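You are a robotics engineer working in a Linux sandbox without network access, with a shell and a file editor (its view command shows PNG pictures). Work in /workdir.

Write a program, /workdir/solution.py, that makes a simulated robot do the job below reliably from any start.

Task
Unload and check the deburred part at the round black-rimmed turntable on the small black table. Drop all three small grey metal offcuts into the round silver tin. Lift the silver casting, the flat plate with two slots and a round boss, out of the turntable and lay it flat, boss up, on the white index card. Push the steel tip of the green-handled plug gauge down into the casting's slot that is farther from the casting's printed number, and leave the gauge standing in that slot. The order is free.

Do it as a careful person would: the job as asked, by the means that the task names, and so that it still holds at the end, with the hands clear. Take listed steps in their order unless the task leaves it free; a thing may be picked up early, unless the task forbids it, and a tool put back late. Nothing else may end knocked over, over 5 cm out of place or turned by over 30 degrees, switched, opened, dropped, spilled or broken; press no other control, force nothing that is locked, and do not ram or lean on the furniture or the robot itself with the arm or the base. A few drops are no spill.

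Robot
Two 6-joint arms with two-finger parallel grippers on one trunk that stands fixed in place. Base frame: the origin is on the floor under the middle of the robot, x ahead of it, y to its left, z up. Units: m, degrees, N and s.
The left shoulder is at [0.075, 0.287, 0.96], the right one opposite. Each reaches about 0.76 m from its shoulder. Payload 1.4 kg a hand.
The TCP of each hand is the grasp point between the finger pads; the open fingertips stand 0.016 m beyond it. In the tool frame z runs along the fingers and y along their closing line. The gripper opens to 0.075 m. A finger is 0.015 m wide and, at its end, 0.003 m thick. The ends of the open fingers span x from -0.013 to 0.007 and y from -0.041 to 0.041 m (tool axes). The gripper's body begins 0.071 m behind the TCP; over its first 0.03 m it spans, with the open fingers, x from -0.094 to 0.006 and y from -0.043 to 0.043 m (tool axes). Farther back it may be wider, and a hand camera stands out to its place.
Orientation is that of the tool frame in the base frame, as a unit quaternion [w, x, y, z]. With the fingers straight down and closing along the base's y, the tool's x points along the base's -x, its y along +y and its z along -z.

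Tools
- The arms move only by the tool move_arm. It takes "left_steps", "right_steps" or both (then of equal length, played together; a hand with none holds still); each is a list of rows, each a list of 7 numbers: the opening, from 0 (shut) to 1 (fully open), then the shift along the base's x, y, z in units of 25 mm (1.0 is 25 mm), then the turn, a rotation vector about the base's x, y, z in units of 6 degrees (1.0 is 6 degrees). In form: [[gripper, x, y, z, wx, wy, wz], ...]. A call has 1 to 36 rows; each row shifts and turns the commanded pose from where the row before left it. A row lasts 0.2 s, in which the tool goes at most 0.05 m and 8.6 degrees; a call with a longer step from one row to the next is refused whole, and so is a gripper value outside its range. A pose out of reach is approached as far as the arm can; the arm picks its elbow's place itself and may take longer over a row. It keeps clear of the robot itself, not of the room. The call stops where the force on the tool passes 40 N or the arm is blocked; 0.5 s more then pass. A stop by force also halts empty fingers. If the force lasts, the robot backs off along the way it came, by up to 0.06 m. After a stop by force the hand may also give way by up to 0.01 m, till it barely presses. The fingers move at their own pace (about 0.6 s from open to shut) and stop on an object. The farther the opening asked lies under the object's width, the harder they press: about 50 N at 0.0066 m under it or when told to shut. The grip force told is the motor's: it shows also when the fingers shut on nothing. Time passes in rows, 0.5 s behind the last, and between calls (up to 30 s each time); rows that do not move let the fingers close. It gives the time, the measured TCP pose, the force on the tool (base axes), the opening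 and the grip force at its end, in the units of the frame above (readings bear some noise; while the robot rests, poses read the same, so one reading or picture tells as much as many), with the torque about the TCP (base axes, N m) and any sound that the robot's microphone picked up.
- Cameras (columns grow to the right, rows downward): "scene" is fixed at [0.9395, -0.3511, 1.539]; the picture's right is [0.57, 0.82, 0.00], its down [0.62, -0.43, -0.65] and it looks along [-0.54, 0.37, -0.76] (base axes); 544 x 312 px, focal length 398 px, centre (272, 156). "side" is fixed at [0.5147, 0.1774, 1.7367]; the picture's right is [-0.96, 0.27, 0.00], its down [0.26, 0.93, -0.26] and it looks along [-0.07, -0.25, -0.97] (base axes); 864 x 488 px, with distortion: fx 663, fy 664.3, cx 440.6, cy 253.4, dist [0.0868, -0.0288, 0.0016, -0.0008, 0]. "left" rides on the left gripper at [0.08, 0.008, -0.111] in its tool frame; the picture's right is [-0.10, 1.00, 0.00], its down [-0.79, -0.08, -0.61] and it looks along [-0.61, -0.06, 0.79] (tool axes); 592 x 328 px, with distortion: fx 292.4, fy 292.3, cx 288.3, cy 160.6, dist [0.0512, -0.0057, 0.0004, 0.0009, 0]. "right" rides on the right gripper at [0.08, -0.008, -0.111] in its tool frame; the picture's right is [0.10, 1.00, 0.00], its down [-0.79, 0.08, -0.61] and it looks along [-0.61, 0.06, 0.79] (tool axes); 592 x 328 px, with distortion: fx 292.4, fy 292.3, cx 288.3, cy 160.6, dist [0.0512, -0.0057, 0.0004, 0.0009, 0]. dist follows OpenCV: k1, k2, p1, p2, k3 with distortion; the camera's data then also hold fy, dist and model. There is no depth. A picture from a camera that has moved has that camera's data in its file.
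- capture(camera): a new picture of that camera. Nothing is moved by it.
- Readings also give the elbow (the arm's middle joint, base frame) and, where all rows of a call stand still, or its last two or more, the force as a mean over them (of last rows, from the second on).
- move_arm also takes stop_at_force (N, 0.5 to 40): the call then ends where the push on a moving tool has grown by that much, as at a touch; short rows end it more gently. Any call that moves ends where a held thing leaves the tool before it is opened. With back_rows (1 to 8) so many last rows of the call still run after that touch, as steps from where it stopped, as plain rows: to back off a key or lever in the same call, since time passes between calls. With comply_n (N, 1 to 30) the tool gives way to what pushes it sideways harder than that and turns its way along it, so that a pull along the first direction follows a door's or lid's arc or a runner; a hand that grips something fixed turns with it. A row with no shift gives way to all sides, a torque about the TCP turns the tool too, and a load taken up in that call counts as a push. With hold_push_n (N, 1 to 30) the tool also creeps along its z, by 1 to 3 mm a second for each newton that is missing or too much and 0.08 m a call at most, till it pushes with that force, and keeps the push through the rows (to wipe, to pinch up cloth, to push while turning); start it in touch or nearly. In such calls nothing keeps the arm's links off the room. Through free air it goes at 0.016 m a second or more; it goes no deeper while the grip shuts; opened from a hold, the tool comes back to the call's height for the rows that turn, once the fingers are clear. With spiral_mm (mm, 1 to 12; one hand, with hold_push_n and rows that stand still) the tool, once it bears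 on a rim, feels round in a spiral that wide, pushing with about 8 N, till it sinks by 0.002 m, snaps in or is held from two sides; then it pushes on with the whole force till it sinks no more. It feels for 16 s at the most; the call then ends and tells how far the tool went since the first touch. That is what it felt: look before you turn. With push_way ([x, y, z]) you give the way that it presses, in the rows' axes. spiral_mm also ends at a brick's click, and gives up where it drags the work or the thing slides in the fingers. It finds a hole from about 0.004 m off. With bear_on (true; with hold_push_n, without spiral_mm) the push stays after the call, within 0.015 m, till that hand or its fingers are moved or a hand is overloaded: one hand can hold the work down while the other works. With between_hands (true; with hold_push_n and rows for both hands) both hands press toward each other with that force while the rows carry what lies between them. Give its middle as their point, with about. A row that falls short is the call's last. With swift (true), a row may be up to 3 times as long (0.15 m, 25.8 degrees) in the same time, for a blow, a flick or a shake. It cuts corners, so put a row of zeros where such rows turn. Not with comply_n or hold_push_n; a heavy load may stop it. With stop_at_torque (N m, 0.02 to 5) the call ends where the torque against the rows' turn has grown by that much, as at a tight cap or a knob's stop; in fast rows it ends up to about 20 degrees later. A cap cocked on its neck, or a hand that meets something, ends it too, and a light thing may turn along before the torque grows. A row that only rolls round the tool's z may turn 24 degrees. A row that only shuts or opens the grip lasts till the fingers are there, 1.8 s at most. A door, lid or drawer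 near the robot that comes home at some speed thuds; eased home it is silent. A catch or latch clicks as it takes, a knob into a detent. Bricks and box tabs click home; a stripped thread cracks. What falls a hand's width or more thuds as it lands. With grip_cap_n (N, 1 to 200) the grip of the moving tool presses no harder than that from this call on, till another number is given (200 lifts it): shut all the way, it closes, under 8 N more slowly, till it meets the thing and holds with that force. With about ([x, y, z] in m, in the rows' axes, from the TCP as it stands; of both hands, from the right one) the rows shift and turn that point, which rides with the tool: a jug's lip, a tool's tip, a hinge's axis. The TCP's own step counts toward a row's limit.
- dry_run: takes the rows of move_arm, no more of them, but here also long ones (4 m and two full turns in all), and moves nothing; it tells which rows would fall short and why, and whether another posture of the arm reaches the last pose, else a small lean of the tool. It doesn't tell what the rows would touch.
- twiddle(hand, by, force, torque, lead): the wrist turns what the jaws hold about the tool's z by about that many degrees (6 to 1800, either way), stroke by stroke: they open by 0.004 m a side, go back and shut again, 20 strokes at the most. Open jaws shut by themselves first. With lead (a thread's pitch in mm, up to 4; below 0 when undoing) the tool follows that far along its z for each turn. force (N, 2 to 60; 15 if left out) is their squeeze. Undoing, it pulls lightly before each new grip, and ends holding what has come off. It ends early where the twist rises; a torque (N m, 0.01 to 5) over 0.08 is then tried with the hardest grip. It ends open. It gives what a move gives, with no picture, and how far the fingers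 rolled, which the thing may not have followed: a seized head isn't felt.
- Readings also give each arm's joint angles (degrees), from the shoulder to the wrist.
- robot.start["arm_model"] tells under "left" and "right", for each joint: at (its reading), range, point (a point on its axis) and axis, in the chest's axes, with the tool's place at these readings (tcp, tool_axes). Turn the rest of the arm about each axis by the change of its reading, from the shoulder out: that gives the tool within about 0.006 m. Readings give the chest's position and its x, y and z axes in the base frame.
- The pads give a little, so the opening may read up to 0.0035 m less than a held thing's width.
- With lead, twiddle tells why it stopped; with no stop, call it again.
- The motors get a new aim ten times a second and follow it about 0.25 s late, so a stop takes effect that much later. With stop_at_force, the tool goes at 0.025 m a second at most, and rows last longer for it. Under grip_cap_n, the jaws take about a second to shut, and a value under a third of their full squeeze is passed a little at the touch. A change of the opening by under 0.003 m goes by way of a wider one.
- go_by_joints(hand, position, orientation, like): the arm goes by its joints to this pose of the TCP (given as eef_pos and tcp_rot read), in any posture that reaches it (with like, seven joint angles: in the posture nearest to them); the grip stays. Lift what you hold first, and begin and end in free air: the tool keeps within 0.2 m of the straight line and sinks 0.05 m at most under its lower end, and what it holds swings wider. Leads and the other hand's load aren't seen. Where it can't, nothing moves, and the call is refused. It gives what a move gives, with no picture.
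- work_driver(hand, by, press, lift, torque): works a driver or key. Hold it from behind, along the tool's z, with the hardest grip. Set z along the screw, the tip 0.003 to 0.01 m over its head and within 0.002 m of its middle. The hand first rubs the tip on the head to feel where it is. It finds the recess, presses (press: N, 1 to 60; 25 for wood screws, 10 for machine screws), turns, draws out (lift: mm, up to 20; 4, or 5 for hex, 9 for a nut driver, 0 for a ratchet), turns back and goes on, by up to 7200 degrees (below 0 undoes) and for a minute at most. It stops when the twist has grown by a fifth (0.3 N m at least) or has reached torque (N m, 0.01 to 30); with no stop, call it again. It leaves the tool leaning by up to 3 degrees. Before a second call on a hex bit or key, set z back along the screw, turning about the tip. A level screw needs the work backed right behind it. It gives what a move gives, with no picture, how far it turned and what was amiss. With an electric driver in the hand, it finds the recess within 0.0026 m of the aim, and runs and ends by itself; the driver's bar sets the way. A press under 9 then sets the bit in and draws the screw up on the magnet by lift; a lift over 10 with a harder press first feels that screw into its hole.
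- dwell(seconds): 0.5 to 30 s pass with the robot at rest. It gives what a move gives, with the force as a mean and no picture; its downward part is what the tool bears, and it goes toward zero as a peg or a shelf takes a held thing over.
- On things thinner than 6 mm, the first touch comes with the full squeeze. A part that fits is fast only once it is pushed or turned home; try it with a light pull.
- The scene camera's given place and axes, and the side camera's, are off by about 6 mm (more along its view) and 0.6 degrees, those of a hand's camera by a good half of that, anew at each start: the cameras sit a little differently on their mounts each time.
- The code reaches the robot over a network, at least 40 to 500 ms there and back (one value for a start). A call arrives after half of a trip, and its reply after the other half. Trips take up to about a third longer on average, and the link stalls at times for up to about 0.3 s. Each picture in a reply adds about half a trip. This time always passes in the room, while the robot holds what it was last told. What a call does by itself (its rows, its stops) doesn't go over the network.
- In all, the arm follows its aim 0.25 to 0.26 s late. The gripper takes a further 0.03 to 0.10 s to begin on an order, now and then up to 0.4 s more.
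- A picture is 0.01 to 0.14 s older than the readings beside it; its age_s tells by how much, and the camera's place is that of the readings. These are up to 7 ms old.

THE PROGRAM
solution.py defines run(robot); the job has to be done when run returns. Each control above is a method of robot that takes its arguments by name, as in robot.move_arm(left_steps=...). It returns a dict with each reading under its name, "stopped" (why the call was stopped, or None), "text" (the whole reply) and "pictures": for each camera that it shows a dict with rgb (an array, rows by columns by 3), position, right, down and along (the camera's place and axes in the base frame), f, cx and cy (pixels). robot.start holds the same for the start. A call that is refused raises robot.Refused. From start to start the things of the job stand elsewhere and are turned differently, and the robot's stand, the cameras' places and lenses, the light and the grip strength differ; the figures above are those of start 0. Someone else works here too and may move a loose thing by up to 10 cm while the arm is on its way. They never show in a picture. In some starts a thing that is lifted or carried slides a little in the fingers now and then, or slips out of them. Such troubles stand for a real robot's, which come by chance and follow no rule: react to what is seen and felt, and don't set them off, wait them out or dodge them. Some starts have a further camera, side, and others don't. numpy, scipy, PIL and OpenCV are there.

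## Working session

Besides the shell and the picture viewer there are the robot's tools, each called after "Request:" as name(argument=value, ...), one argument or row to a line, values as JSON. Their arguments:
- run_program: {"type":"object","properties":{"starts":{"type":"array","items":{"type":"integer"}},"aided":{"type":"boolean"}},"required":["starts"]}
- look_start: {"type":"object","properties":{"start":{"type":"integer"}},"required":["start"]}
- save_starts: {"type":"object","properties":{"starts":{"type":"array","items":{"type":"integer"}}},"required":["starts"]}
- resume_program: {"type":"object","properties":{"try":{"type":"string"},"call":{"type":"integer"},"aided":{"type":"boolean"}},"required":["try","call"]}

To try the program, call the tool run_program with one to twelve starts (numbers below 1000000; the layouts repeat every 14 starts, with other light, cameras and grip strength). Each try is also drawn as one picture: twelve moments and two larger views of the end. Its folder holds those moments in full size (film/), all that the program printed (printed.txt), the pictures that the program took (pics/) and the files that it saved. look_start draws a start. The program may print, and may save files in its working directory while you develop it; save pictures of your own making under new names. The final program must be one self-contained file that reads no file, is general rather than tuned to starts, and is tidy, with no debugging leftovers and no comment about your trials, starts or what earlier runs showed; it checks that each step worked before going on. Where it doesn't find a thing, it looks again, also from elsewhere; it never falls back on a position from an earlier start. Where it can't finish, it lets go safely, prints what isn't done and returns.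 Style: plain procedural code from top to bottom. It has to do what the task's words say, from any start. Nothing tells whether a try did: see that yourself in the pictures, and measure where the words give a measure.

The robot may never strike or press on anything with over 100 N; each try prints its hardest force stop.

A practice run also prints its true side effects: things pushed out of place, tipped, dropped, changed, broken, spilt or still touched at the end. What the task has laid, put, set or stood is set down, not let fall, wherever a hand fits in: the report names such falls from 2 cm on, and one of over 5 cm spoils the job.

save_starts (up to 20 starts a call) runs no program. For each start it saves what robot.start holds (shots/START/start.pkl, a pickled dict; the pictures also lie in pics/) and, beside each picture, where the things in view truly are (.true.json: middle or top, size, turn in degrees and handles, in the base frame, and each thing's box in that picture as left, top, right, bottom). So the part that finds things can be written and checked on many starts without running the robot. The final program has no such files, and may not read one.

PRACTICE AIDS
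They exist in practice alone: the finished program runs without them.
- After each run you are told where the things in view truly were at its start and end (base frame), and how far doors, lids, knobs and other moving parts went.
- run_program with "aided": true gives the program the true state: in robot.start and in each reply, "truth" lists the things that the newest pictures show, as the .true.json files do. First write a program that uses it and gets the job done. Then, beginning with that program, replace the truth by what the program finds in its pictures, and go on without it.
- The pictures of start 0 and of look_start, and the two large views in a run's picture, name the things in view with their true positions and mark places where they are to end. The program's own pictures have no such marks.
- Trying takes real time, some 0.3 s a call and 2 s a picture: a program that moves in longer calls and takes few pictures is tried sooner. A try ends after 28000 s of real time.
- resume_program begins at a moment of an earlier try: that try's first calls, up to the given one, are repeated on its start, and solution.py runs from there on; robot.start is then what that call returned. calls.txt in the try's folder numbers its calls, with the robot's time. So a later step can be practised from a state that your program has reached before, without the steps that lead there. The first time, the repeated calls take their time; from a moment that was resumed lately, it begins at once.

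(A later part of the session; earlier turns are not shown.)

```bash
cd /workdir && ls -la . src runs && cat src/1_geometry.py
```

```text
.:
total 100
drwxr-xr-x  8 agent agent 4096 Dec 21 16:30 .
drwxr-xr-x 22 root  root  4096 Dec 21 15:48 ..
-rw-r--r--  1 agent agent 1130 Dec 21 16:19 P.json
-rw-r--r--  1 agent agent 3701 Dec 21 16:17 calib.py
-rw-r--r--  1 agent agent 2367 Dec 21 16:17 data.py
-rw-r--r--  1 agent agent 9359 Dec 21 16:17 eng.py
-rw-r--r--  1 agent agent 2264 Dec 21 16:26 fing.py
-rw-r--r--  1 agent agent 1894 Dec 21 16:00 kin.py
-rw-r--r--  1 agent agent 2788 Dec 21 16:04 lib0.py
-rw-r--r--  1 agent agent 2571 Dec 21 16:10 models.py
drwxr-xr-x  2 agent agent 4096 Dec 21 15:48 pics
drwxr-xr-x  5 agent agent 4096 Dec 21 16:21 runs
drwxr-xr-x 22 agent agent 4096 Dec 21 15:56 shots
-rw-r--r--  1 agent agent 4088 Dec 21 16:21 solution.py
drwxr-xr-x  2 agent agent 4096 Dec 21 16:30 src
drwxr-xr-x  3 agent agent 4096 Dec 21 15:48 start0
-rw-r--r--  1 agent agent  521 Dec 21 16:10 t1.py
-rw-r--r--  1 agent agent 1127 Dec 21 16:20 t2.py
-rw-r--r--  1 agent agent  512 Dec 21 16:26 t3.py
-rw-r--r--  1 agent agent  833 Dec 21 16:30 t4.py
-rw-r--r--  1 agent agent 2339 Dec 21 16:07 tools.py
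drwxr-xr-x  2 agent agent 4096 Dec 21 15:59 v

runs:
total 20
drwxr-xr-x 5 agent agent 4096 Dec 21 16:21 .
drwxr-xr-x 8 agent agent 4096 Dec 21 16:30 ..
drwxr-xr-x 4 agent agent 4096 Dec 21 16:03 002_start0
drwxr-xr-x 4 agent agent 4096 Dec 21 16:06 003_start0
drwxr-xr-x 4 agent agent 4096 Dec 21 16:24 004_start1

src:
total 40
drwxr-xr-x 2 agent agent  4096 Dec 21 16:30 .
drwxr-xr-x 8 agent agent  4096 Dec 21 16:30 ..
-rw-r--r-- 1 agent agent 12637 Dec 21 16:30 1_geometry.py
-rw-r--r-- 1 agent agent 13914 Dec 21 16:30 2_vision.py
"""Unload the deburring turntable: offcuts into the tin, casting onto the card, gauge into its slot.

Everything on the table is found by fitting the edges of simple solid models to the pictures.
The same fit tells where a hand truly is, which corrects the arms' readings. Grasps and paths
are chosen by reach and clearance, and every step is checked and repeated if it failed.
Poses are 4 x 4 matrices in the base frame, in metres; the models are written in millimetres.
"""
from functools import lru_cache

import cv2
import numpy as np
from scipy.spatial import ConvexHull
from scipy.spatial.transform import Rotation

UP = np.array([0.0, 0.0, 1.0])
TABLE_HEIGHT = 0.74
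FULL_OPENING = 0.075


# ---------------------------------------------------------------- poses

def unit(v):
    return v / np.maximum(np.linalg.norm(v, axis=-1, keepdims=True), 1e-12)


def pose(place=(0, 0, 0), axes=np.eye(3)):
    T = np.eye(4)
    T[:3, :3], T[:3, 3] = axes, place
    return T


def turned(axis, degrees):
    return pose(axes=Rotation.from_euler(axis, degrees, degrees=True).as_matrix())


def flat_pose(x, y, z, yaw):
    return pose((x, y, z)) @ turned("z", yaw)


def raised(T, height):
    return pose(UP * height) @ T


def apply(T, points):
    return np.asarray(points, float) @ T[:3, :3].T + T[:3, 3]


def nudge(T, step, about=None):
    """T moved by a step: a shift and a rotation vector about a point (T's origin by default)."""
    about = T[:3, 3] if about is None else about
    turn = Rotation.from_rotvec(step[3:]).as_matrix()
    return pose(about + turn @ (T[:3, 3] - about) + step[:3], turn @ T[:3, :3])


def step_between(start, end, about=None):
    """The step that nudges start to end."""
    about = start[:3, 3] if about is None else about
    motion = end @ np.linalg.inv(start)
    return np.r_[apply(motion, about) - about, Rotation.from_matrix(motion[:3, :3]).as_rotvec()]


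def distance(first, second):
    return np.linalg.norm(first[:3, 3] - second[:3, 3])


def heading(vector):
    return np.degrees(np.arctan2(vector[1], vector[0]))


def tilt(T):
    return np.degrees(np.arccos(np.clip(T[2, 2], -1, 1)))


def spread(shift, turn, rise=None, lean=None):
    """Standard deviations of a step, from millimetres and degrees."""
    rise, lean = shift if rise is None else rise, turn if lean is None else lean
    return np.r_[np.array([shift, shift, rise]) / 1000, np.radians([lean, lean, turn])]


def hand_pose(azimuth, lean):
    """Fingers leaning toward the azimuth, camera underneath; a negative lean has the camera on top."""
    return turned("z", azimuth) @ turned("y", 180 - lean)


# ---------------------------------------------------------------- models
# An edge is a row: start, end, the normals of its two faces, whether it is sharp (otherwise it
# shows only as a silhouette), and its cue.

ANY, BRIGHT_INSIDE, DARK_INSIDE, GREEN = 0, 1, -1, 2


def circle(x, y, radius, corners=36):
    angles = np.arange(corners) * 2 * np.pi / corners
    return np.c_[x + radius * np.cos(angles), y + radius * np.sin(angles)]


def rectangle(x, y, length, width, yaw=0):
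    corners = np.array([[-1, -1], [1, -1], [1, 1], [-1, 1]]) * [length / 2, width / 2]
    return corners @ turned("z", yaw)[:2, :2].T + [x, y]


def rounded(corners):
    """The outline through corners given as x, y and radius."""
    corners, outline = np.array(corners, float), []
    for before, corner, after in zip(np.roll(corners, 1, 0), corners, np.roll(corners, -1, 0)):
        u, v = unit(before[:2] - corner[:2]), unit(after[:2] - corner[:2])
        half = np.arccos(u @ v) / 2
        middle = corner[:2] + unit(u + v) * corner[2] / np.sin(half)
        first, last = (corner[:2] + w * corner[2] / np.tan(half) - middle for w in (u, v))
        outline += [middle + corner[2] * unit(first + k * (last - first)) for k in np.linspace(0, 1, 5)]
    return np.array(outline)


def at_height(outline, z):
    return np.c_[outline, np.full(len(outline), float(z))]


def prism(outline, bottom, top):
    return np.r_[at_height(outline, bottom), at_height(outline, top)]


def marking(outline, z, cue=ANY):
    points = at_height(outline, z)
    return np.c_[points, np.roll(points, -1, 0), np.tile([*UP, *UP, 1, cue], (len(points), 1))]


def walls(outline, bottom, top, top_outline=None, foot=True, cue=ANY):
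    low, high = at_height(outline, bottom), at_height(outline if top_outline is None else top_outline, top)
    normals = unit(np.cross(np.roll(low, -1, 0) - low, high - low))
    previous, ones = np.roll(normals, 1, 0), np.ones((len(low), 1))
    edges = [np.c_[high, np.roll(high, -1, 0), normals, ones * UP, ones, ones * cue],
             np.c_[low, high, normals, previous, (normals * previous).sum(1) < 0.8, ones * cue]]
    if foot:
        edges.append(np.c_[low, np.roll(low, -1, 0), normals, -ones * UP, ones, ones * cue])
    return np.vstack(edges)


def solid(corners):
    planes = ConvexHull(corners).equations
    middle = (corners.min(0) + corners.max(0)) / 2
    return dict(corners=corners, middle=middle, radius=np.linalg.norm(corners - middle, axis=1).max(),
                planes=planes[np.unique(planes.round(3), axis=0, return_index=True)[1]])


def model(edges, hulls):
    edges = np.vstack(edges + [np.zeros((0, 14))])
    edges[:, :6] /= 1000
    return dict(edges=edges, solids=[solid(np.array(corners, float) / 1000) for corners in hulls])


def surface_points(solids, spacing):
    points = []
    for part in solids:
        for a, b, c in part["corners"][ConvexHull(part["corners"]).simplices]:
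            n = int(max(np.linalg.norm([a - b, b - c, c - a], axis=1)) / spacing) + 1
            i, j = np.triu_indices(n + 1)
            points.append(a + np.outer(i, b - a) / n + np.outer(n - j, c - a) / n)
    points = np.vstack([part["corners"] for part in solids] + points)
    return points[np.unique((points / spacing).round(), axis=0, return_index=True)[1]]


def table_model():
    """The table with what is fixed to it; the origin is on its top, on the turntable's axis."""
    blocks = [(TABLE_TOP, -25, 0),
              (rectangle(35.7, -169.3, 155, 58.2, -78.4), 0, 8.6),    # belt guard
              (circle(0, 0, 96.8), 0, 48.5),                          # turntable
              (circle(61.5, -298.5, 48), 32.2, 38.4),                 # motor flange
              (circle(-155.5, -348.8, 6.1, 16), 0, 8),                # bolts
              (circle(-181.4, 68.2, 6.1, 16), 0, 8),
              (circle(-11.6, -295.9, 8.4, 16), 0, 14.5),              # cable gland
              (rectangle(109.2, -59.1, 20.8, 40.4, 4.2), 0, 56.5)]    # sensor
    cap = (circle(61.5, -298.5, 32.2), 38.4, 62.5)
    motor_base = prism(circle(61.5, -298.5, 44, 12), 0, 32)
    cable = np.r_[prism(circle(-11.6, -295.9, 5, 6), 14, 45), prism(circle(30, -298, 5, 6), 45, 62)]
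    far_bolt = prism(circle(124, 38, 12, 8), 0, 8)
    return model([walls(*block) for block in blocks] + [walls(*cap, foot=False)],
                 [prism(*block) for block in blocks + [cap]] + [motor_base, cable, far_bolt])


def casting_model():
    """The origin is under the plate's middle, and x points to the boss."""
    body = [(83.6, -49.7, 14.8), (83.6, 49.7, 14.8), (-70, 49.7, 3), (-60.1, -49.7, 5)]
    tab = [(-84.6, 49.7, 12.7), (-84.6, 18.5, 12.7), (-65.8, 6.9, 3)]
    outline, thickness = rounded(body[:2] + tab + body[3:]), PLATE * 1000
    slots = [rounded([(-53, y - 6.5, 4.4), (1.2, y - 6.5, 6.4), (1.2, y + 6.5, 6.4), (-53, y + 6.5, 4.4)])
             for y in (-20, 20)]
    return model([walls(outline, 0, thickness), marking(circle(48.3, 0.4, 9), 45, DARK_INSIDE),
                  walls(circle(48.3, 0.4, 20.6), thickness + 3, 45, circle(48.3, 0.4, 19.5), foot=False)]
                 + [marking(slot, thickness, DARK_INSIDE) for slot in slots],
                 [prism(rounded(body), 0, thickness), prism(outline[10:25], 0, thickness),
                  prism(circle(48.3, 0.4, 20, 18), thickness, 45)])


def tin_model():
    rings = [at_height(circle(0, 0, radius, 16), z) for radius, z in ((42, 0), (40, 0), (45.4, 49.5), (43.4, 49.5))]
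    return model([walls(circle(0, 0, 42.1), 0, 49.5, circle(0, 0, 45.2)), marking(circle(0, 0, 43.2), 49.5)],
                 [np.vstack([ring[[k - 1, k]] for ring in rings]) for k in range(16)])


def gauge_model():
    """The origin is at the end of the steel tip, and z points along the handle."""
    return model([walls(circle(0, 0, 6.1, 24), 0, 29.5), walls(circle(0, 0, 7.6, 24), 29.5, 85, cue=GREEN)],
                 [prism(circle(0, 0, 6.1, 12), 0, 29.5), prism(circle(0, 0, 7.3, 12), 29.5, 85)])


def finger_outline():
    """The open fingers as their own camera sees them, in the tool frame."""
    line = np.array([(-66, 0, -55.3), (-40, 0, -34.8), (-6.8, 0, 14.4), (6.9, 0, 14.4), (6.9, 2.6, 14.4),
                     (6.9, 6.7, -10.1), (6.9, 12.9, -26.1), (6.9, 21.4, -46.1)]) + [0, FULL_OPENING * 500, 0]
    facing = np.tile([1, 0, 0, 1, 0, 0, 1, ANY], (len(line) - 1, 1))
    return model([np.c_[line[:-1] * [1, side, 1], line[1:] * [1, side, 1], facing] for side in (1, -1)], [])


@lru_cache(maxsize=None)
def hand_model(opening_mm):
    """Two pieces of each finger, the body, the wrist and the camera on its stalk, in the tool frame."""
    end = [(7, 0, 15), (7, 3, 15), (-7, 0, 16), (-7, 3, 16)]
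    waist = [(7, 0, -10), (7, 7, -10), (-34, 1, -10), (-34, 7, -10)]
    root = [(7, 0, -60), (7, 27, -58), (-72, 2, -42), (-91, 2, -54), (-91, 20, -60), (-91, 2, -60)]
    half = opening_mm / 2
    hulls = [(np.array(part) + [0, half, 0]) * [1, side, 1] for part in (end + waist, waist + root) for side in (1, -1)]
    hulls += [prism(rectangle(-44, 0, 100, 2 * max(half + 28, 48)), -100, -62),
              prism(circle(-46, 0, 36, 8), -205, -100),
              prism(rectangle(28, 0, 90, 24), -120, -104),
              apply(pose((85, 0, -117)) @ turned("y", -38), prism(rectangle(0, 0, 26, 42), -15, 13))]
    hand = model([], hulls)
    hand["points"] = np.r_[surface_points(hand["solids"][:2], 0.005), surface_points(hand["solids"][2:], 0.014)]
    return hand


TABLE_TOP = np.array([(-205.7, 92.3), (-176.9, -374.8), (119.1, -355.9), (152, 115.1)])
PLATE = 0.015
BOSS = np.array([0.0483, 0.0004, 0.030])
SLOT = np.array([-0.026, 0.020, PLATE])
NUMBER = np.array([0.012, 0.038, PLATE])
OFFCUT_OUTLINE = np.array([(-11.3, -7), (11.3, -7), (7.4, 7), (-7.4, 7)])
MODELS = dict(table=table_model(), casting=casting_model(), tin=tin_model(), gauge=gauge_model(),
              card=model([marking(rectangle(0, 0, 127, 76), 2, BRIGHT_INSIDE)], []),
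              offcut=model([walls(OFFCUT_OUTLINE, -4, 4)], [prism(OFFCUT_OUTLINE, -4, 4)]))


def new_thing(kind, T):
    return dict(kind=kind, model=MODELS[kind], T=T)


def depth_outside(points, things, within=0.05):
    """How far each point is from the nearest solid; negative inside."""
    gaps = np.full(len(points), within)
    for thing in things:
        local = apply(np.linalg.inv(thing["T"]), points)
        low, high = local.min(0) - within, local.max(0) + within
        for part in thing["model"]["solids"]:
            if np.linalg.norm(np.clip(part["middle"], low, high) - part["middle"]) < part["radius"]:
                gaps = np.minimum(gaps, (local @ part["planes"][:, :3].T + part["planes"][:, 3]).max(1))
    return gaps


def hidden(points, eye, things):
    """Whether a solid lies between each point and the eye."""
    covered = np.zeros(len(points), bool)
    for thing in things:
        inverse = np.linalg.inv(thing["T"])
        local, source = apply(inverse, points), apply(inverse, eye)
        lines = unit(local - source)
        for part in thing["model"]["solids"]:
            to_middle = part["middle"] - source
            near = to_middle @ to_middle - (lines @ to_middle) ** 2 < part["radius"] ** 2
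            if near.any():
                normals, offsets = part["planes"][:, :3], part["planes"][:, 3] + 0.0012
                start = local[near] @ normals.T + offsets
                change = normals @ source + offsets - start
                cross = -start / np.where(np.abs(change) < 1e-12, 1e-12, change)
                enter, leave = np.where(change < 0, cross, 0).max(1), np.where(change >= 0, cross, 1).min(1)
                covered[near] |= np.maximum(enter, 0) < np.minimum(leave, 1)
    return covered


def inside_table(table, points):
    """How far points lie inside the edge of the table's top."""
    sides = table["model"]["solids"][0]["planes"]
    sides = sides[np.abs(sides[:, 2]) < 0.5]
    return -(apply(np.linalg.inv(table["T"]), points) @ sides[:, :3].T + sides[:, 3]).max(-1)
```

```bash
cd /workdir && cat src/2_vision.py && cat kin.py && cat tools.py && cat lib0.py && cat t4.py
```

```text
# ---------------------------------------------------------------- fitting models to pictures

def make_view(picture):
    """An undistorted picture with its camera; tone holds three colour channels and the greenness."""
    rgb = np.ascontiguousarray(picture["rgb"][..., :3])
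    height, width = rgb.shape[:2]
    K = np.array([[picture["f"], 0, picture["cx"] - 0.5],
                  [0, picture.get("fy", picture["f"]), picture["cy"] - 0.5], [0, 0, 1]])
    dist = np.array(picture.get("dist", np.zeros(5)), float)
    columns, rows = cv2.initUndistortRectifyMap(K, dist, None, K, (width, height), cv2.CV_32FC1)
    rgb = cv2.remap(rgb, columns, rows, cv2.INTER_CUBIC, borderMode=cv2.BORDER_REPLICATE)
    tone = cv2.GaussianBlur(np.sqrt(rgb.astype(np.float32) + 8), (0, 0), 0.6)
    green = np.clip(tone[..., 1] / np.maximum(tone[..., 0], tone[..., 2]) - 1.02, 0, 0.2) * 15
    u, _, vt = np.linalg.svd(np.array([picture["right"], picture["down"], picture["along"]], float).T)
    T = pose(picture["position"], u @ vt)
    return dict(rgb=rgb, tone=np.dstack([tone, green]), K=K, T=T, pivot=T[:3, 3], fields={},
                valid=(columns > 2) & (columns < width - 3) & (rows > 2) & (rows < height - 3))


def project(view, points):
    seen = (points - view["T"][:3, 3]) @ view["T"][:3, :3]
    return seen[..., :2] / np.maximum(seen[..., 2:], 1e-3) * np.diag(view["K"])[:2] + view["K"][:2, 2]


def sample(image, pixels):
    pixels = np.clip(pixels, -9, 9999).astype(np.float32)
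    return cv2.remap(image, pixels[..., 0], pixels[..., 1], cv2.INTER_LINEAR)


def in_sight(view, points):
    columns, rows = project(view, points).round().astype(int).T
    height, width = view["valid"].shape
    return view["valid"][np.clip(rows, 0, height - 1), np.clip(columns, 0, width - 1)]


def mask_out(view, thing):
    """Leave out the part of the picture that a thing covers."""
    mask = np.zeros(view["valid"].shape, np.uint8)
    for part in thing["model"]["solids"]:
        corners = apply(thing["T"], part["corners"])
        corners = corners[(corners - view["T"][:3, 3]) @ view["T"][:3, 2] > 0.02]
        if len(corners) > 2:
            cv2.fillConvexPoly(mask, cv2.convexHull(project(view, corners).round().astype(np.int32)), 1)
    view["valid"] &= cv2.dilate(mask, np.ones((5, 5), np.uint8)) == 0


def along_edges(edges, spacing):
    """Evenly spaced points on edges: their places, directions and cues."""
    runs = edges[:, 3:6] - edges[:, :3]
    ends = np.r_[0, np.cumsum(np.linalg.norm(runs, axis=1))]
    marks = np.arange(spacing / 2, ends[-1], spacing)
    k = np.searchsorted(ends, marks) - 1
    directions = unit(runs[k])
    return edges[k, :3] + directions * (marks - ends[k])[:, None], directions, edges[k, 13]


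def edge_points(view, thing, things, spacing=4):
    """Points on the edges of a thing that the view should show, some pixels apart."""
    edges, eye = thing["model"]["edges"], view["T"][:3, 3]
    to_eye = apply(np.linalg.inv(thing["T"]), eye) - edges[:, :3]
    first, second = (to_eye * edges[:, 6:9]).sum(1) > 0, (to_eye * edges[:, 9:12]).sum(1) > 0
    points, directions, cues = along_edges(edges[np.where(edges[:, 12] > 0, first | second, first ^ second)], 0.001)
    points, directions = apply(thing["T"], points), directions @ thing["T"][:3, :3].T
    pixels = project(view, points)
    runs = project(view, points + directions * 0.001) - pixels
    keep = in_sight(view, points)
    keep &= np.diff(np.floor(np.cumsum(np.linalg.norm(runs, axis=1) * keep) / spacing), prepend=0) > 0
    if keep.any():
        keep[keep] = ~hidden(points[keep], eye, things)
    return dict(points=points[keep], pixels=pixels[keep], normals=unit(runs[keep])[:, ::-1] * [1, -1], cues=cues[keep])


def match_edges(view, edges, sigma):
    """For each edge point: how far along its normal the picture's edge lies, and how sure that is."""
    reach = np.ceil(2.5 * sigma) + 2
    offsets = np.arange(-reach, reach + 0.1, 0.5)
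    lines = edges["pixels"][:, None] + offsets[:, None] * edges["normals"][:, None]
    along = edges["normals"][:, None, ::-1] * [1.5, -1.5]
    tones = sum(sample(view["tone"], lines + k * along) for k in (-1, 0, 1)) / 3
    change, cues = tones[:, 2:] - tones[:, :-2], edges["cues"][:, None]
    strength = np.sqrt((change[..., :3] ** 2).mean(2)) * (change[..., :3].sum(2) * cues <= 0)
    strength = np.where(cues == GREEN, np.abs(change[..., 3]), strength)
    a, b, c = strength[:, :-2], strength[:, 1:-1], strength[:, 2:]
    peaks = (b > a) & (b >= c) & (sample(view["valid"].astype(np.float32), lines[:, 2:-2]) > 0.9)
    places = offsets[2:-2] + np.where(peaks, 0.25 * (a - c) / np.minimum(a - 2 * b + c, -1e-6), 0)
    votes = peaks * b ** 2.3 / (b ** 2 + 0.25 ** 2) * np.exp(-0.5 * (places / sigma) ** 2)
    return places[np.arange(len(votes)), votes.argmax(1)], votes.max(1) ** 2 / (votes.sum(1) + 0.05)


def fit(views, things, free, sigmas, occluders=()):
    """Move the free views and things, each given as (item, expected pose, spread), to match the edges."""
    slots = {id(item): slice(6 * k, 6 * k + 6) for k, (item, _, _) in enumerate(free)}
    for sigma in sigmas:
        H, b = np.zeros((6 * len(free), 6 * len(free))), np.zeros(6 * len(free))
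        for view in views:
            for thing in things:
                if id(view) not in slots and id(thing) not in slots:
                    continue
                edges = edge_points(view, thing, [*things, *occluders])
                if not len(edges["points"]):
                    continue
                misses, weights = match_edges(view, edges, sigma)
                seen = (edges["points"] - view["T"][:3, 3]) @ view["T"][:3, :3]
                across = edges["normals"] * np.diag(view["K"])[:2] / seen[:, 2:]
                slopes = np.c_[across, -(across * seen[:, :2]).sum(1) / seen[:, 2]] @ view["T"][:3, :3].T
                J = np.zeros((len(misses), len(b)))
                for item, sign in ((view, -1), (thing, 1)):
                    if id(item) in slots:
                        levers = edges["points"] - item.get("pivot", item["T"][:3, 3])
                        J[:, slots[id(item)]] = sign * np.c_[slopes, np.cross(levers, slopes)]
                weights = weights / (1 + sigma ** 2 / 4)
                H += J.T @ (J * weights[:, None])
                b += J.T @ (weights * misses)
        for item, expected, deviations in free:
            slot = slots[id(item)]
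            H[slot, slot] += np.diag(deviations ** -2.0)
            b[slot] -= step_between(expected, item["T"], item.get("pivot")) / deviations ** 2
        steps = np.linalg.solve(H, b)
        for item, _, _ in free:
            item["T"] = nudge(item["T"], steps[slots[id(item)]], item.get("pivot"))


def edge_field(view, blur):
    """The picture's edge directions as doubled angles, of length up to about one."""
    if blur not in view["fields"]:
        dx, dy = (cv2.Sobel(view["tone"], cv2.CV_32F, *order) / 8 for order in ((1, 0), (0, 1)))
        xx, yy, xy = (dx * dx).sum(2) / 3, (dy * dy).sum(2) / 3, (dx * dy).sum(2) / 3
        field = np.dstack([xx - yy, 2 * xy]) / (xx + yy + 0.25 ** 2)[..., None] * view["valid"][..., None]
        view["fields"][blur] = cv2.GaussianBlur(field, (0, 0), blur) * float(np.hypot(1, 0.8 * blur))
    return view["fields"][blur]


def agreement(field, normals):
    x, y = normals[..., 0], normals[..., 1]
    return field[..., 0] * (x * x - y * y) + field[..., 1] * 2 * x * y


def support(views, targets, things):
    """How well the pictures show the targets' edges, from 0 to about 1, and on how many points."""
    total, count = 0.0, 0
    for view in views:
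        for target in targets:
            edges = edge_points(view, target, [*things, target])
            if len(edges["points"]):
                total += agreement(sample(edge_field(view, 0.7), edges["pixels"][None]), edges["normals"]).sum()
                count += len(edges["points"])
    return total / (count + 3), count


def likely_steps(views, targets, things, about, deviations, keep=3):
    """A random search, coarse to fine, for steps of the targets that lay their edges on the pictures'."""
    outlines = [(view, edge_points(view, target, [*things, target], 9 if len(targets) > 1 else 5))
                for view in views for target in targets]
    outlines = [(view, edges) for view, edges in outlines if len(edges["points"])]
    steps, random = np.zeros((1, 6)), np.random.default_rng(0)
    if not outlines:
        return steps
    probes = np.vstack([edges["points"][::5] for _, edges in outlines]) - about
    for blur, scale, wanted in ((5, 1, 12), (3, 0.35, 12), (1.5, 0.15, keep)):
        steps = steps[np.arange(1200) % len(steps)] + random.normal(size=(1200, 6)) * deviations * scale
        turns = Rotation.from_rotvec(-steps[:, 3:]).as_matrix()
        scores = 0
        for view, edges in outlines:
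            pixels = project(view, (edges["points"] - about) @ turns + about + steps[:, None, :3])
            scores = scores + agreement(sample(edge_field(view, blur), pixels), edges["normals"]).sum(1)
        pixels, best = project(outlines[0][0], probes @ turns + about + steps[:, None, :3]), []
        for k in np.argsort(-scores)[:150]:
            if len(best) < wanted and all(np.abs(pixels[k] - pixels[j]).mean() > blur / 2 for j in best):
                best.append(k)
        steps = steps[best]
    return steps


def register(view, things, deviations, occluders=()):
    """Correct a view's pose by the known things in it; gives their support."""
    expected, results = view["T"], []
    steps = likely_steps([view], things, [*things, *occluders], view["pivot"], deviations)
    for step in [np.zeros(6), *steps]:
        view["T"] = np.linalg.inv(nudge(np.eye(4), step, view["pivot"])) @ expected
        fit([view], things, [(view, expected, deviations)], (3, 2, 1.2), occluders)
        results.append((support([view], things, [*things, *occluders]), view["T"]))
    result, view["T"] = max(results, key=lambda r: r[0][0])
    return result


def refine(views, thing, others, deviations, search=True):
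    """Correct a thing's pose by registered views; gives its support."""
    expected, results = thing["T"], []
    steps = likely_steps(views, [thing], others, expected[:3, 3], deviations, 2) if search else []
    for step in [np.zeros(6), *steps]:
        thing["T"] = nudge(expected, step)
        fit(views, [thing], [(thing, expected, deviations)], (2.5, 1.8, 1.2, 1), others)
        results.append((support(views, [thing], others), thing["T"]))
    result, thing["T"] = max(results, key=lambda r: r[0][0])
    return result


def plane_grid(low, high, z, cell_size):
    x, y = (np.arange(low[k], high[k], cell_size) for k in (0, 1))
    return np.stack(np.meshgrid(x, y, [z], indexing="ij"), -1)[:, :, 0]


def visible_cells(view, grid, things):
    points = grid.reshape(-1, 3)
    visible = in_sight(view, points)
    if visible.any():
        visible[visible] = ~hidden(points[visible], view["T"][:3, 3], things)
    return visible.reshape(grid.shape[:2])


def plane_evidence(views, grid, things, blur):
    """For twelve directions: how well the views agree that an edge runs through each point of a grid."""
    evidence, weight = np.zeros((12, *grid.shape[:2]), np.float32), 0.2
    for view in views:
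        visible, pixels = visible_cells(view, grid, things), project(view, grid)
        field = sample(edge_field(view, blur), pixels) * visible[..., None]
        per_x, per_y = (project(view, grid + step) - pixels for step in np.eye(3)[:2] * 0.001)
        for k, angle in enumerate(np.arange(12) * np.pi / 12):
            evidence[k] -= agreement(field, unit(per_x * np.cos(angle) + per_y * np.sin(angle)))
        weight = weight + visible
    return (evidence / weight).astype(np.float32)


def scan(views, kind, rest, region, yaws, things, cell_size, apart, count):
    """The likeliest poses of a model that rests as given, by its upper edges, all over a region."""
    edges = MODELS[kind]["edges"]
    upper = edges[np.maximum(edges[:, 6:9] @ rest[2, :3], edges[:, 9:12] @ rest[2, :3]) > 0.9]
    length = np.linalg.norm(upper[:, 3:6] - upper[:, :3], axis=1).sum()
    points, directions, _ = along_edges(upper, max(length / 150, cell_size))
    points, directions = apply(rest, points), directions @ rest[:3, :3].T
    heights = (points[:, 2] / 0.003).round()
    pad = int(np.linalg.norm(points[:, :2], axis=1).max() / cell_size) + 2
    layers = {}
    for height in np.unique(heights):
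        grid = plane_grid(*region, points[heights == height, 2].mean(), cell_size)
        layers[height] = np.pad(plane_evidence(views, grid, things, 1.5), ((0, 0), (pad, pad), (pad, pad)))
    rows, columns = grid.shape[:2]
    best, best_yaw = np.zeros((rows, columns), np.float32), np.zeros((rows, columns))
    for yaw in yaws:
        score = np.zeros_like(best)
        shifts = (apply(turned("z", yaw), points)[:, :2] / cell_size).round().astype(int) + pad
        for (i, j), height, direction in zip(shifts, heights, directions):
            score += layers[height][round((heading(direction) + yaw) / 15) % 12, i:i + rows, j:j + columns]
        best_yaw[score > best] = yaw
        best = np.maximum(best, score)
    poses = []
    while len(poses) < count and best.max() > 0:
        i, j = np.unravel_index(best.argmax(), best.shape)
        poses.append(flat_pose(*grid[i, j, :2], 0, best_yaw[i, j]) @ rest)
        best[np.linalg.norm(grid - grid[i, j], axis=2) < apart] = 0
    return poses


def brightness(views, points, things):
    """The brightness of points in each view that shows most of them."""
    found = []
    for view in views:
        visible = visible_cells(view, points[None], things)[0]
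        if visible.mean() > 0.5:
            found.append(sample(view["tone"], project(view, points[None, visible]))[0, :, :3].mean(1))
    return found


import numpy as np
from scipy.spatial.transform import Rotation as Rot
def fk(model,q,chest=np.array([0,0,0.96])):
    R=np.eye(3); t=np.zeros(3); pts=[]
    for a,p,ax,qi in zip(model['at'],model['point'],model['axis'],q):
        p=np.array(p); ax=np.array(ax,float)
        pts.append(R@p+t+chest)
        if np.linalg.norm(ax)<.5: continue
        r=Rot.from_rotvec(ax/np.linalg.norm(ax)*np.radians(qi-a)).as_matrix()
        t=t+R@(p-r@p); R=R@r
    return R@np.array(model['tcp'])+t+chest, R@np.array(model['tool_axes']).T, np.array(pts)
def ik(hand,p,R):
    """returns joint angles (6) deg, slack (m)"""
    s=1 if hand=='right' else -1
    W=p-0.044*R[:,0]-0.1664*R[:,2]
    d=W-np.array([0.06,-0.3*s,0.96])
    az=np.arctan2(d[1],d[0]); r=np.array([np.cos(az),np.sin(az),0]); t=np.array([-r[1],r[0],0]); up=np.array([0,0,1.])
    z=R[:,2]
    th=np.arctan2(z@r,-z[2]); sw=np.arcsin(np.clip(z@t,-1,1))
    x0=-np.cos(th)*r-np.sin(th)*up; y0=np.cross(z,x0)
    ro=np.arctan2(R[:,0]@y0,R[:,0]@x0)
    a=np.hypot(d[0],d[1])-0.02-0.0739*np.sin(th); b=d[2]+0.0739*np.cos(th)
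    D=np.hypot(a,b); L1,L2=0.264,0.2522
    c=np.clip((D*D-L1*L1-L2*L2)/(2*L1*L2),-1,1); e=np.arccos(c)
    q2=np.arctan2(a,b)-np.arctan2(L2*np.sin(e),L1+L2*np.cos(e))
    q2=np.degrees(q2); q3=np.degrees(e)+13.76
    q4=180-q2-q3-np.degrees(th)
    return np.array([s*np.degrees(az),q2,q3,q4,90-s*np.degrees(sw),s*np.degrees(ro)]),L1+L2-D
def ok(hand,p,R,slack=0.008,m=4):
    q,sl=ik(hand,p,R)
    return sl>slack and abs(q[3])<88-m and abs(q[5])<118-m and 2+m<q[4]<178-m and q[1]<118-m
def frame(az,lean):
    """tool z leans by lean toward azimuth az, camera below (lean>0) ; lean<0 camera on top"""
    az,lean=np.radians([az,lean]); r=np.array([np.cos(az),np.sin(az),0]); up=np.array([0,0,1.])
    z=np.sin(lean)*r-np.cos(lean)*up; x=-np.cos(lean)*r-np.sin(lean)*up
    return np.array([x,np.cross(z,x),z]).T
import pickle, json, glob, numpy as np, cv2
def load(s): return pickle.load(open(f'/workdir/shots/{s}/start.pkl','rb'))
def truth(s):
    T={}
    out=[]
    for f in sorted(glob.glob(f'/workdir/shots/{s}/pics/*.true.json')):
        for t in json.load(open(f))['things']:
            k=(t['name'],tuple(t.get('centre',t.get('top'))))
            if k not in T: T[k]=t; out.append(t)
    return out
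def sheet(ims,cols):
    h=max(i.shape[0] for i in ims); w=max(i.shape[1] for i in ims)
    rows=(len(ims)+cols-1)//cols
    S=np.zeros((rows*h,cols*w,3),np.uint8)
    for k,i in enumerate(ims):
        if i.ndim==2: i=np.dstack([i]*3)
        S[k//cols*h:k//cols*h+i.shape[0],k%cols*w:k%cols*w+i.shape[1]]=i
    return S
def save(n,rgb): cv2.imwrite(n,np.ascontiguousarray(rgb[...,::-1]) if rgb.ndim==3 else rgb)
from scipy.spatial.transform import Rotation as Rot
class Cam:
    def __init__(s,p):
        R=np.array([p['right'],p['down'],p['along']],float).T
        u,_,vt=np.linalg.svd(R); s.R=u@vt; s.p=np.array(p['position'],float)
        s.f=np.array([p['f'],p.get('fy',p['f'])]); s.c=np.array([p['cx'],p['cy']]); s.k=np.array(p.get('dist',np.zeros(5)),float); s.rgb=p.get('rgb')
    def proj(s,X):
        Y=(np.asarray(X,float)-s.p)@s.R; z=np.maximum(Y[...,2],1e-3); x=Y[...,0]/z; y=Y[...,1]/z
        r=np.minimum(x*x+y*y,3); k=s.k; g=1+k[0]*r+k[1]*r*r+k[4]*r**3
        return np.stack([x*g+2*k[2]*x*y+k[3]*(r+2*x*x),y*g+k[2]*(r+2*y*y)+2*k[3]*x*y],-1)*s.f+s.c-OFF
    def ray(s,uv):
        K=np.array([[s.f[0],0,s.c[0]-OFF],[0,s.f[1],s.c[1]-OFF],[0,0,1]])
        n=cv2.undistortPoints(np.array(uv,float).reshape(-1,1,2),K,s.k).reshape(-1,2)
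        d=np.c_[n,np.ones(len(n))]@s.R.T; return d/np.linalg.norm(d,axis=1)[:,None]
    def hit(s,uv,z):
        d=s.ray(uv); return s.p+d*((z-s.p[2])/d[:,2])[:,None]
OFF=0.5
def ortho(cam,o,ex,ey,nx,ny,res):
    u,v=np.meshgrid(np.arange(nx),np.arange(ny))
    X=np.array(o)+u[...,None]*res*np.array(ex)+v[...,None]*res*np.array(ey)
    m=cam.proj(X).astype(np.float32)
    return cv2.remap(cam.rgb,m[...,0],m[...,1],cv2.INTER_CUBIC)
def up(a,k): return cv2.resize(a,None,fx=k,fy=k,interpolation=cv2.INTER_CUBIC)
def gam(a,g=.6): return (255*(a/255.)**g).astype(np.uint8)
def rd(path):
    p=json.load(open(path+'.json')); p['rgb']=cv2.imread(path+'.png')[...,::-1].copy(); return p
import numpy as np, pickle, time
from scipy.spatial.transform import Rotation as Rot
def frame(az,lean):
    az,lean=np.radians([az,lean]); r=np.array([np.cos(az),np.sin(az),0]); up=np.array([0,0,1.])
    z=np.sin(lean)*r-np.cos(lean)*up; x=-np.cos(lean)*r-np.sin(lean)*up
    return np.array([x,np.cross(z,x),z]).T
def pose(r,h):
    w,x,y,z=r[h+'_tcp_rot']; return np.array(r[h+'_eef_pos']),Rot.from_quat([x,y,z,w]).as_matrix()
S={}; LOG=[]
def init(robot):
    S['robot']=robot; S['r']=robot.start
    for h in ('left','right'): S[h]=pose(robot.start,h); S[h+'g']=1.0
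def go(h,p,R,g=None,v=0.03,w=6,still=0,tag='',**kw):
    p0,R0=S[h]; p=np.array(p,float)
    if g is not None: S[h+'g']=g
    rv=Rot.from_matrix(R@R0.T).as_rotvec(degrees=True)
    n=int(max(1,np.ceil(np.linalg.norm(p-p0)/v),np.ceil(np.linalg.norm(rv)/w)))
    rows=[[S[h+'g'],*((p-p0)/n/0.025),*(rv/n/6)]]*n+[[S[h+'g'],0,0,0,0,0,0]]*still
    rows=[[float(x) for x in r] for r in rows]
    for k in range(0,len(rows),36):
        r=S['robot'].move_arm(**{h+'_steps':rows[k:k+36]},**kw)
    S[h]=(p,R); S['r']=r
    pm,Rm=pose(r,h)
    print(tag,h,'t',r['clock'],'cmd',np.round(p,4),'err mm',np.round((pm-p)*1e3,1),'rot',np.round(Rot.from_matrix(Rm@R.T).as_rotvec(degrees=True),1),'F',r[h+'_wrist_force'],'w',r[h+'_gripper_width'],r['stopped'],list(r['pictures']))
    LOG.append(dict(tag=tag,hand=h,cmd=(p,R),r=r))
    return r
def dump(): pickle.dump(LOG,open('log.pkl','wb'))
def ik(hand,p,R):
    """returns joint angles (6) deg, slack (m)"""
    s=1 if hand=='right' else -1
    W=p-0.044*R[:,0]-0.1664*R[:,2]
    d=W-np.array([0.06,-0.3*s,0.96])
    az=np.arctan2(d[1],d[0]); r=np.array([np.cos(az),np.sin(az),0]); t=np.array([-r[1],r[0],0]); up=np.array([0,0,1.])
    z=R[:,2]
    th=np.arctan2(z@r,-z[2]); sw=np.arcsin(np.clip(z@t,-1,1))
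    x0=-np.cos(th)*r-np.sin(th)*up; y0=np.cross(z,x0)
    ro=np.arctan2(R[:,0]@y0,R[:,0]@x0)
    a=np.hypot(d[0],d[1])-0.02-0.0739*np.sin(th); b=d[2]+0.0739*np.cos(th)
    D=np.hypot(a,b); L1,L2=0.264,0.2522
    c=np.clip((D*D-L1*L1-L2*L2)/(2*L1*L2),-1,1); e=np.arccos(c)
    q2=np.arctan2(a,b)-np.arctan2(L2*np.sin(e),L1+L2*np.cos(e))
    q2=np.degrees(q2); q3=np.degrees(e)+13.76
    q4=180-q2-q3-np.degrees(th)
    return np.array([s*np.degrees(az),q2,q3,q4,90-s*np.degrees(sw),s*np.degrees(ro)]),L1+L2-D
def ok(hand,p,R,slack=0.008,m=4):
    q,sl=ik(hand,p,R)
    return sl>slack and abs(q[3])<88-m and abs(q[5])<118-m and 2+m<q[4]<178-m and q[1]<118-m

def cap(c,tag=''):
    t=time.time(); r=S['robot'].capture(camera=c); LOG.append(dict(tag=tag,cam=c,r=r)); return r
def see(h,p,az,lean,g=None,tag=''):
    R=frame(az,lean)
    if not ok(h,np.array(p),R): print('unreachable',tag,p,ik(h,np.array(p),R)); return
    go(h,p,R,g=g,tag=tag,still=1); return cap(h,tag)
exec(open('src/1_geometry.py').read()+open('src/2_vision.py').read())
from tools import *
import time
np.set_printoptions(precision=3,suppress=True,linewidth=200)
for s in range(20):
    d=load(s); T={t['name']:t for t in truth(s)}; c=np.array(T['finished casting']['centre']); out=[]
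    for cam in ('scene','side'):
        t0=time.time(); v=make_view(d['pictures'][cam]); res=[]
        for P in scan([v],'table',pose((0,0,.74)),((0.1,-.7),(1.1,.6)),np.arange(-44,45,2),[],.004,.04,3):
            t=new_thing('table',P); r=refine([v],t,[],spread(6,1.5,6,.6)); res.append((round(r[0],2),((t['T'][:3,3]-[c[0]+.0015,c[1]+.0005,.74])*1e3).round().tolist()))
        res.sort(reverse=True); out.append((res[0],round(float(res[1][0]),2),round(time.time()-t0,1)))
    print(s,str(out).replace('np.float64','').replace('np.float32',''))
```

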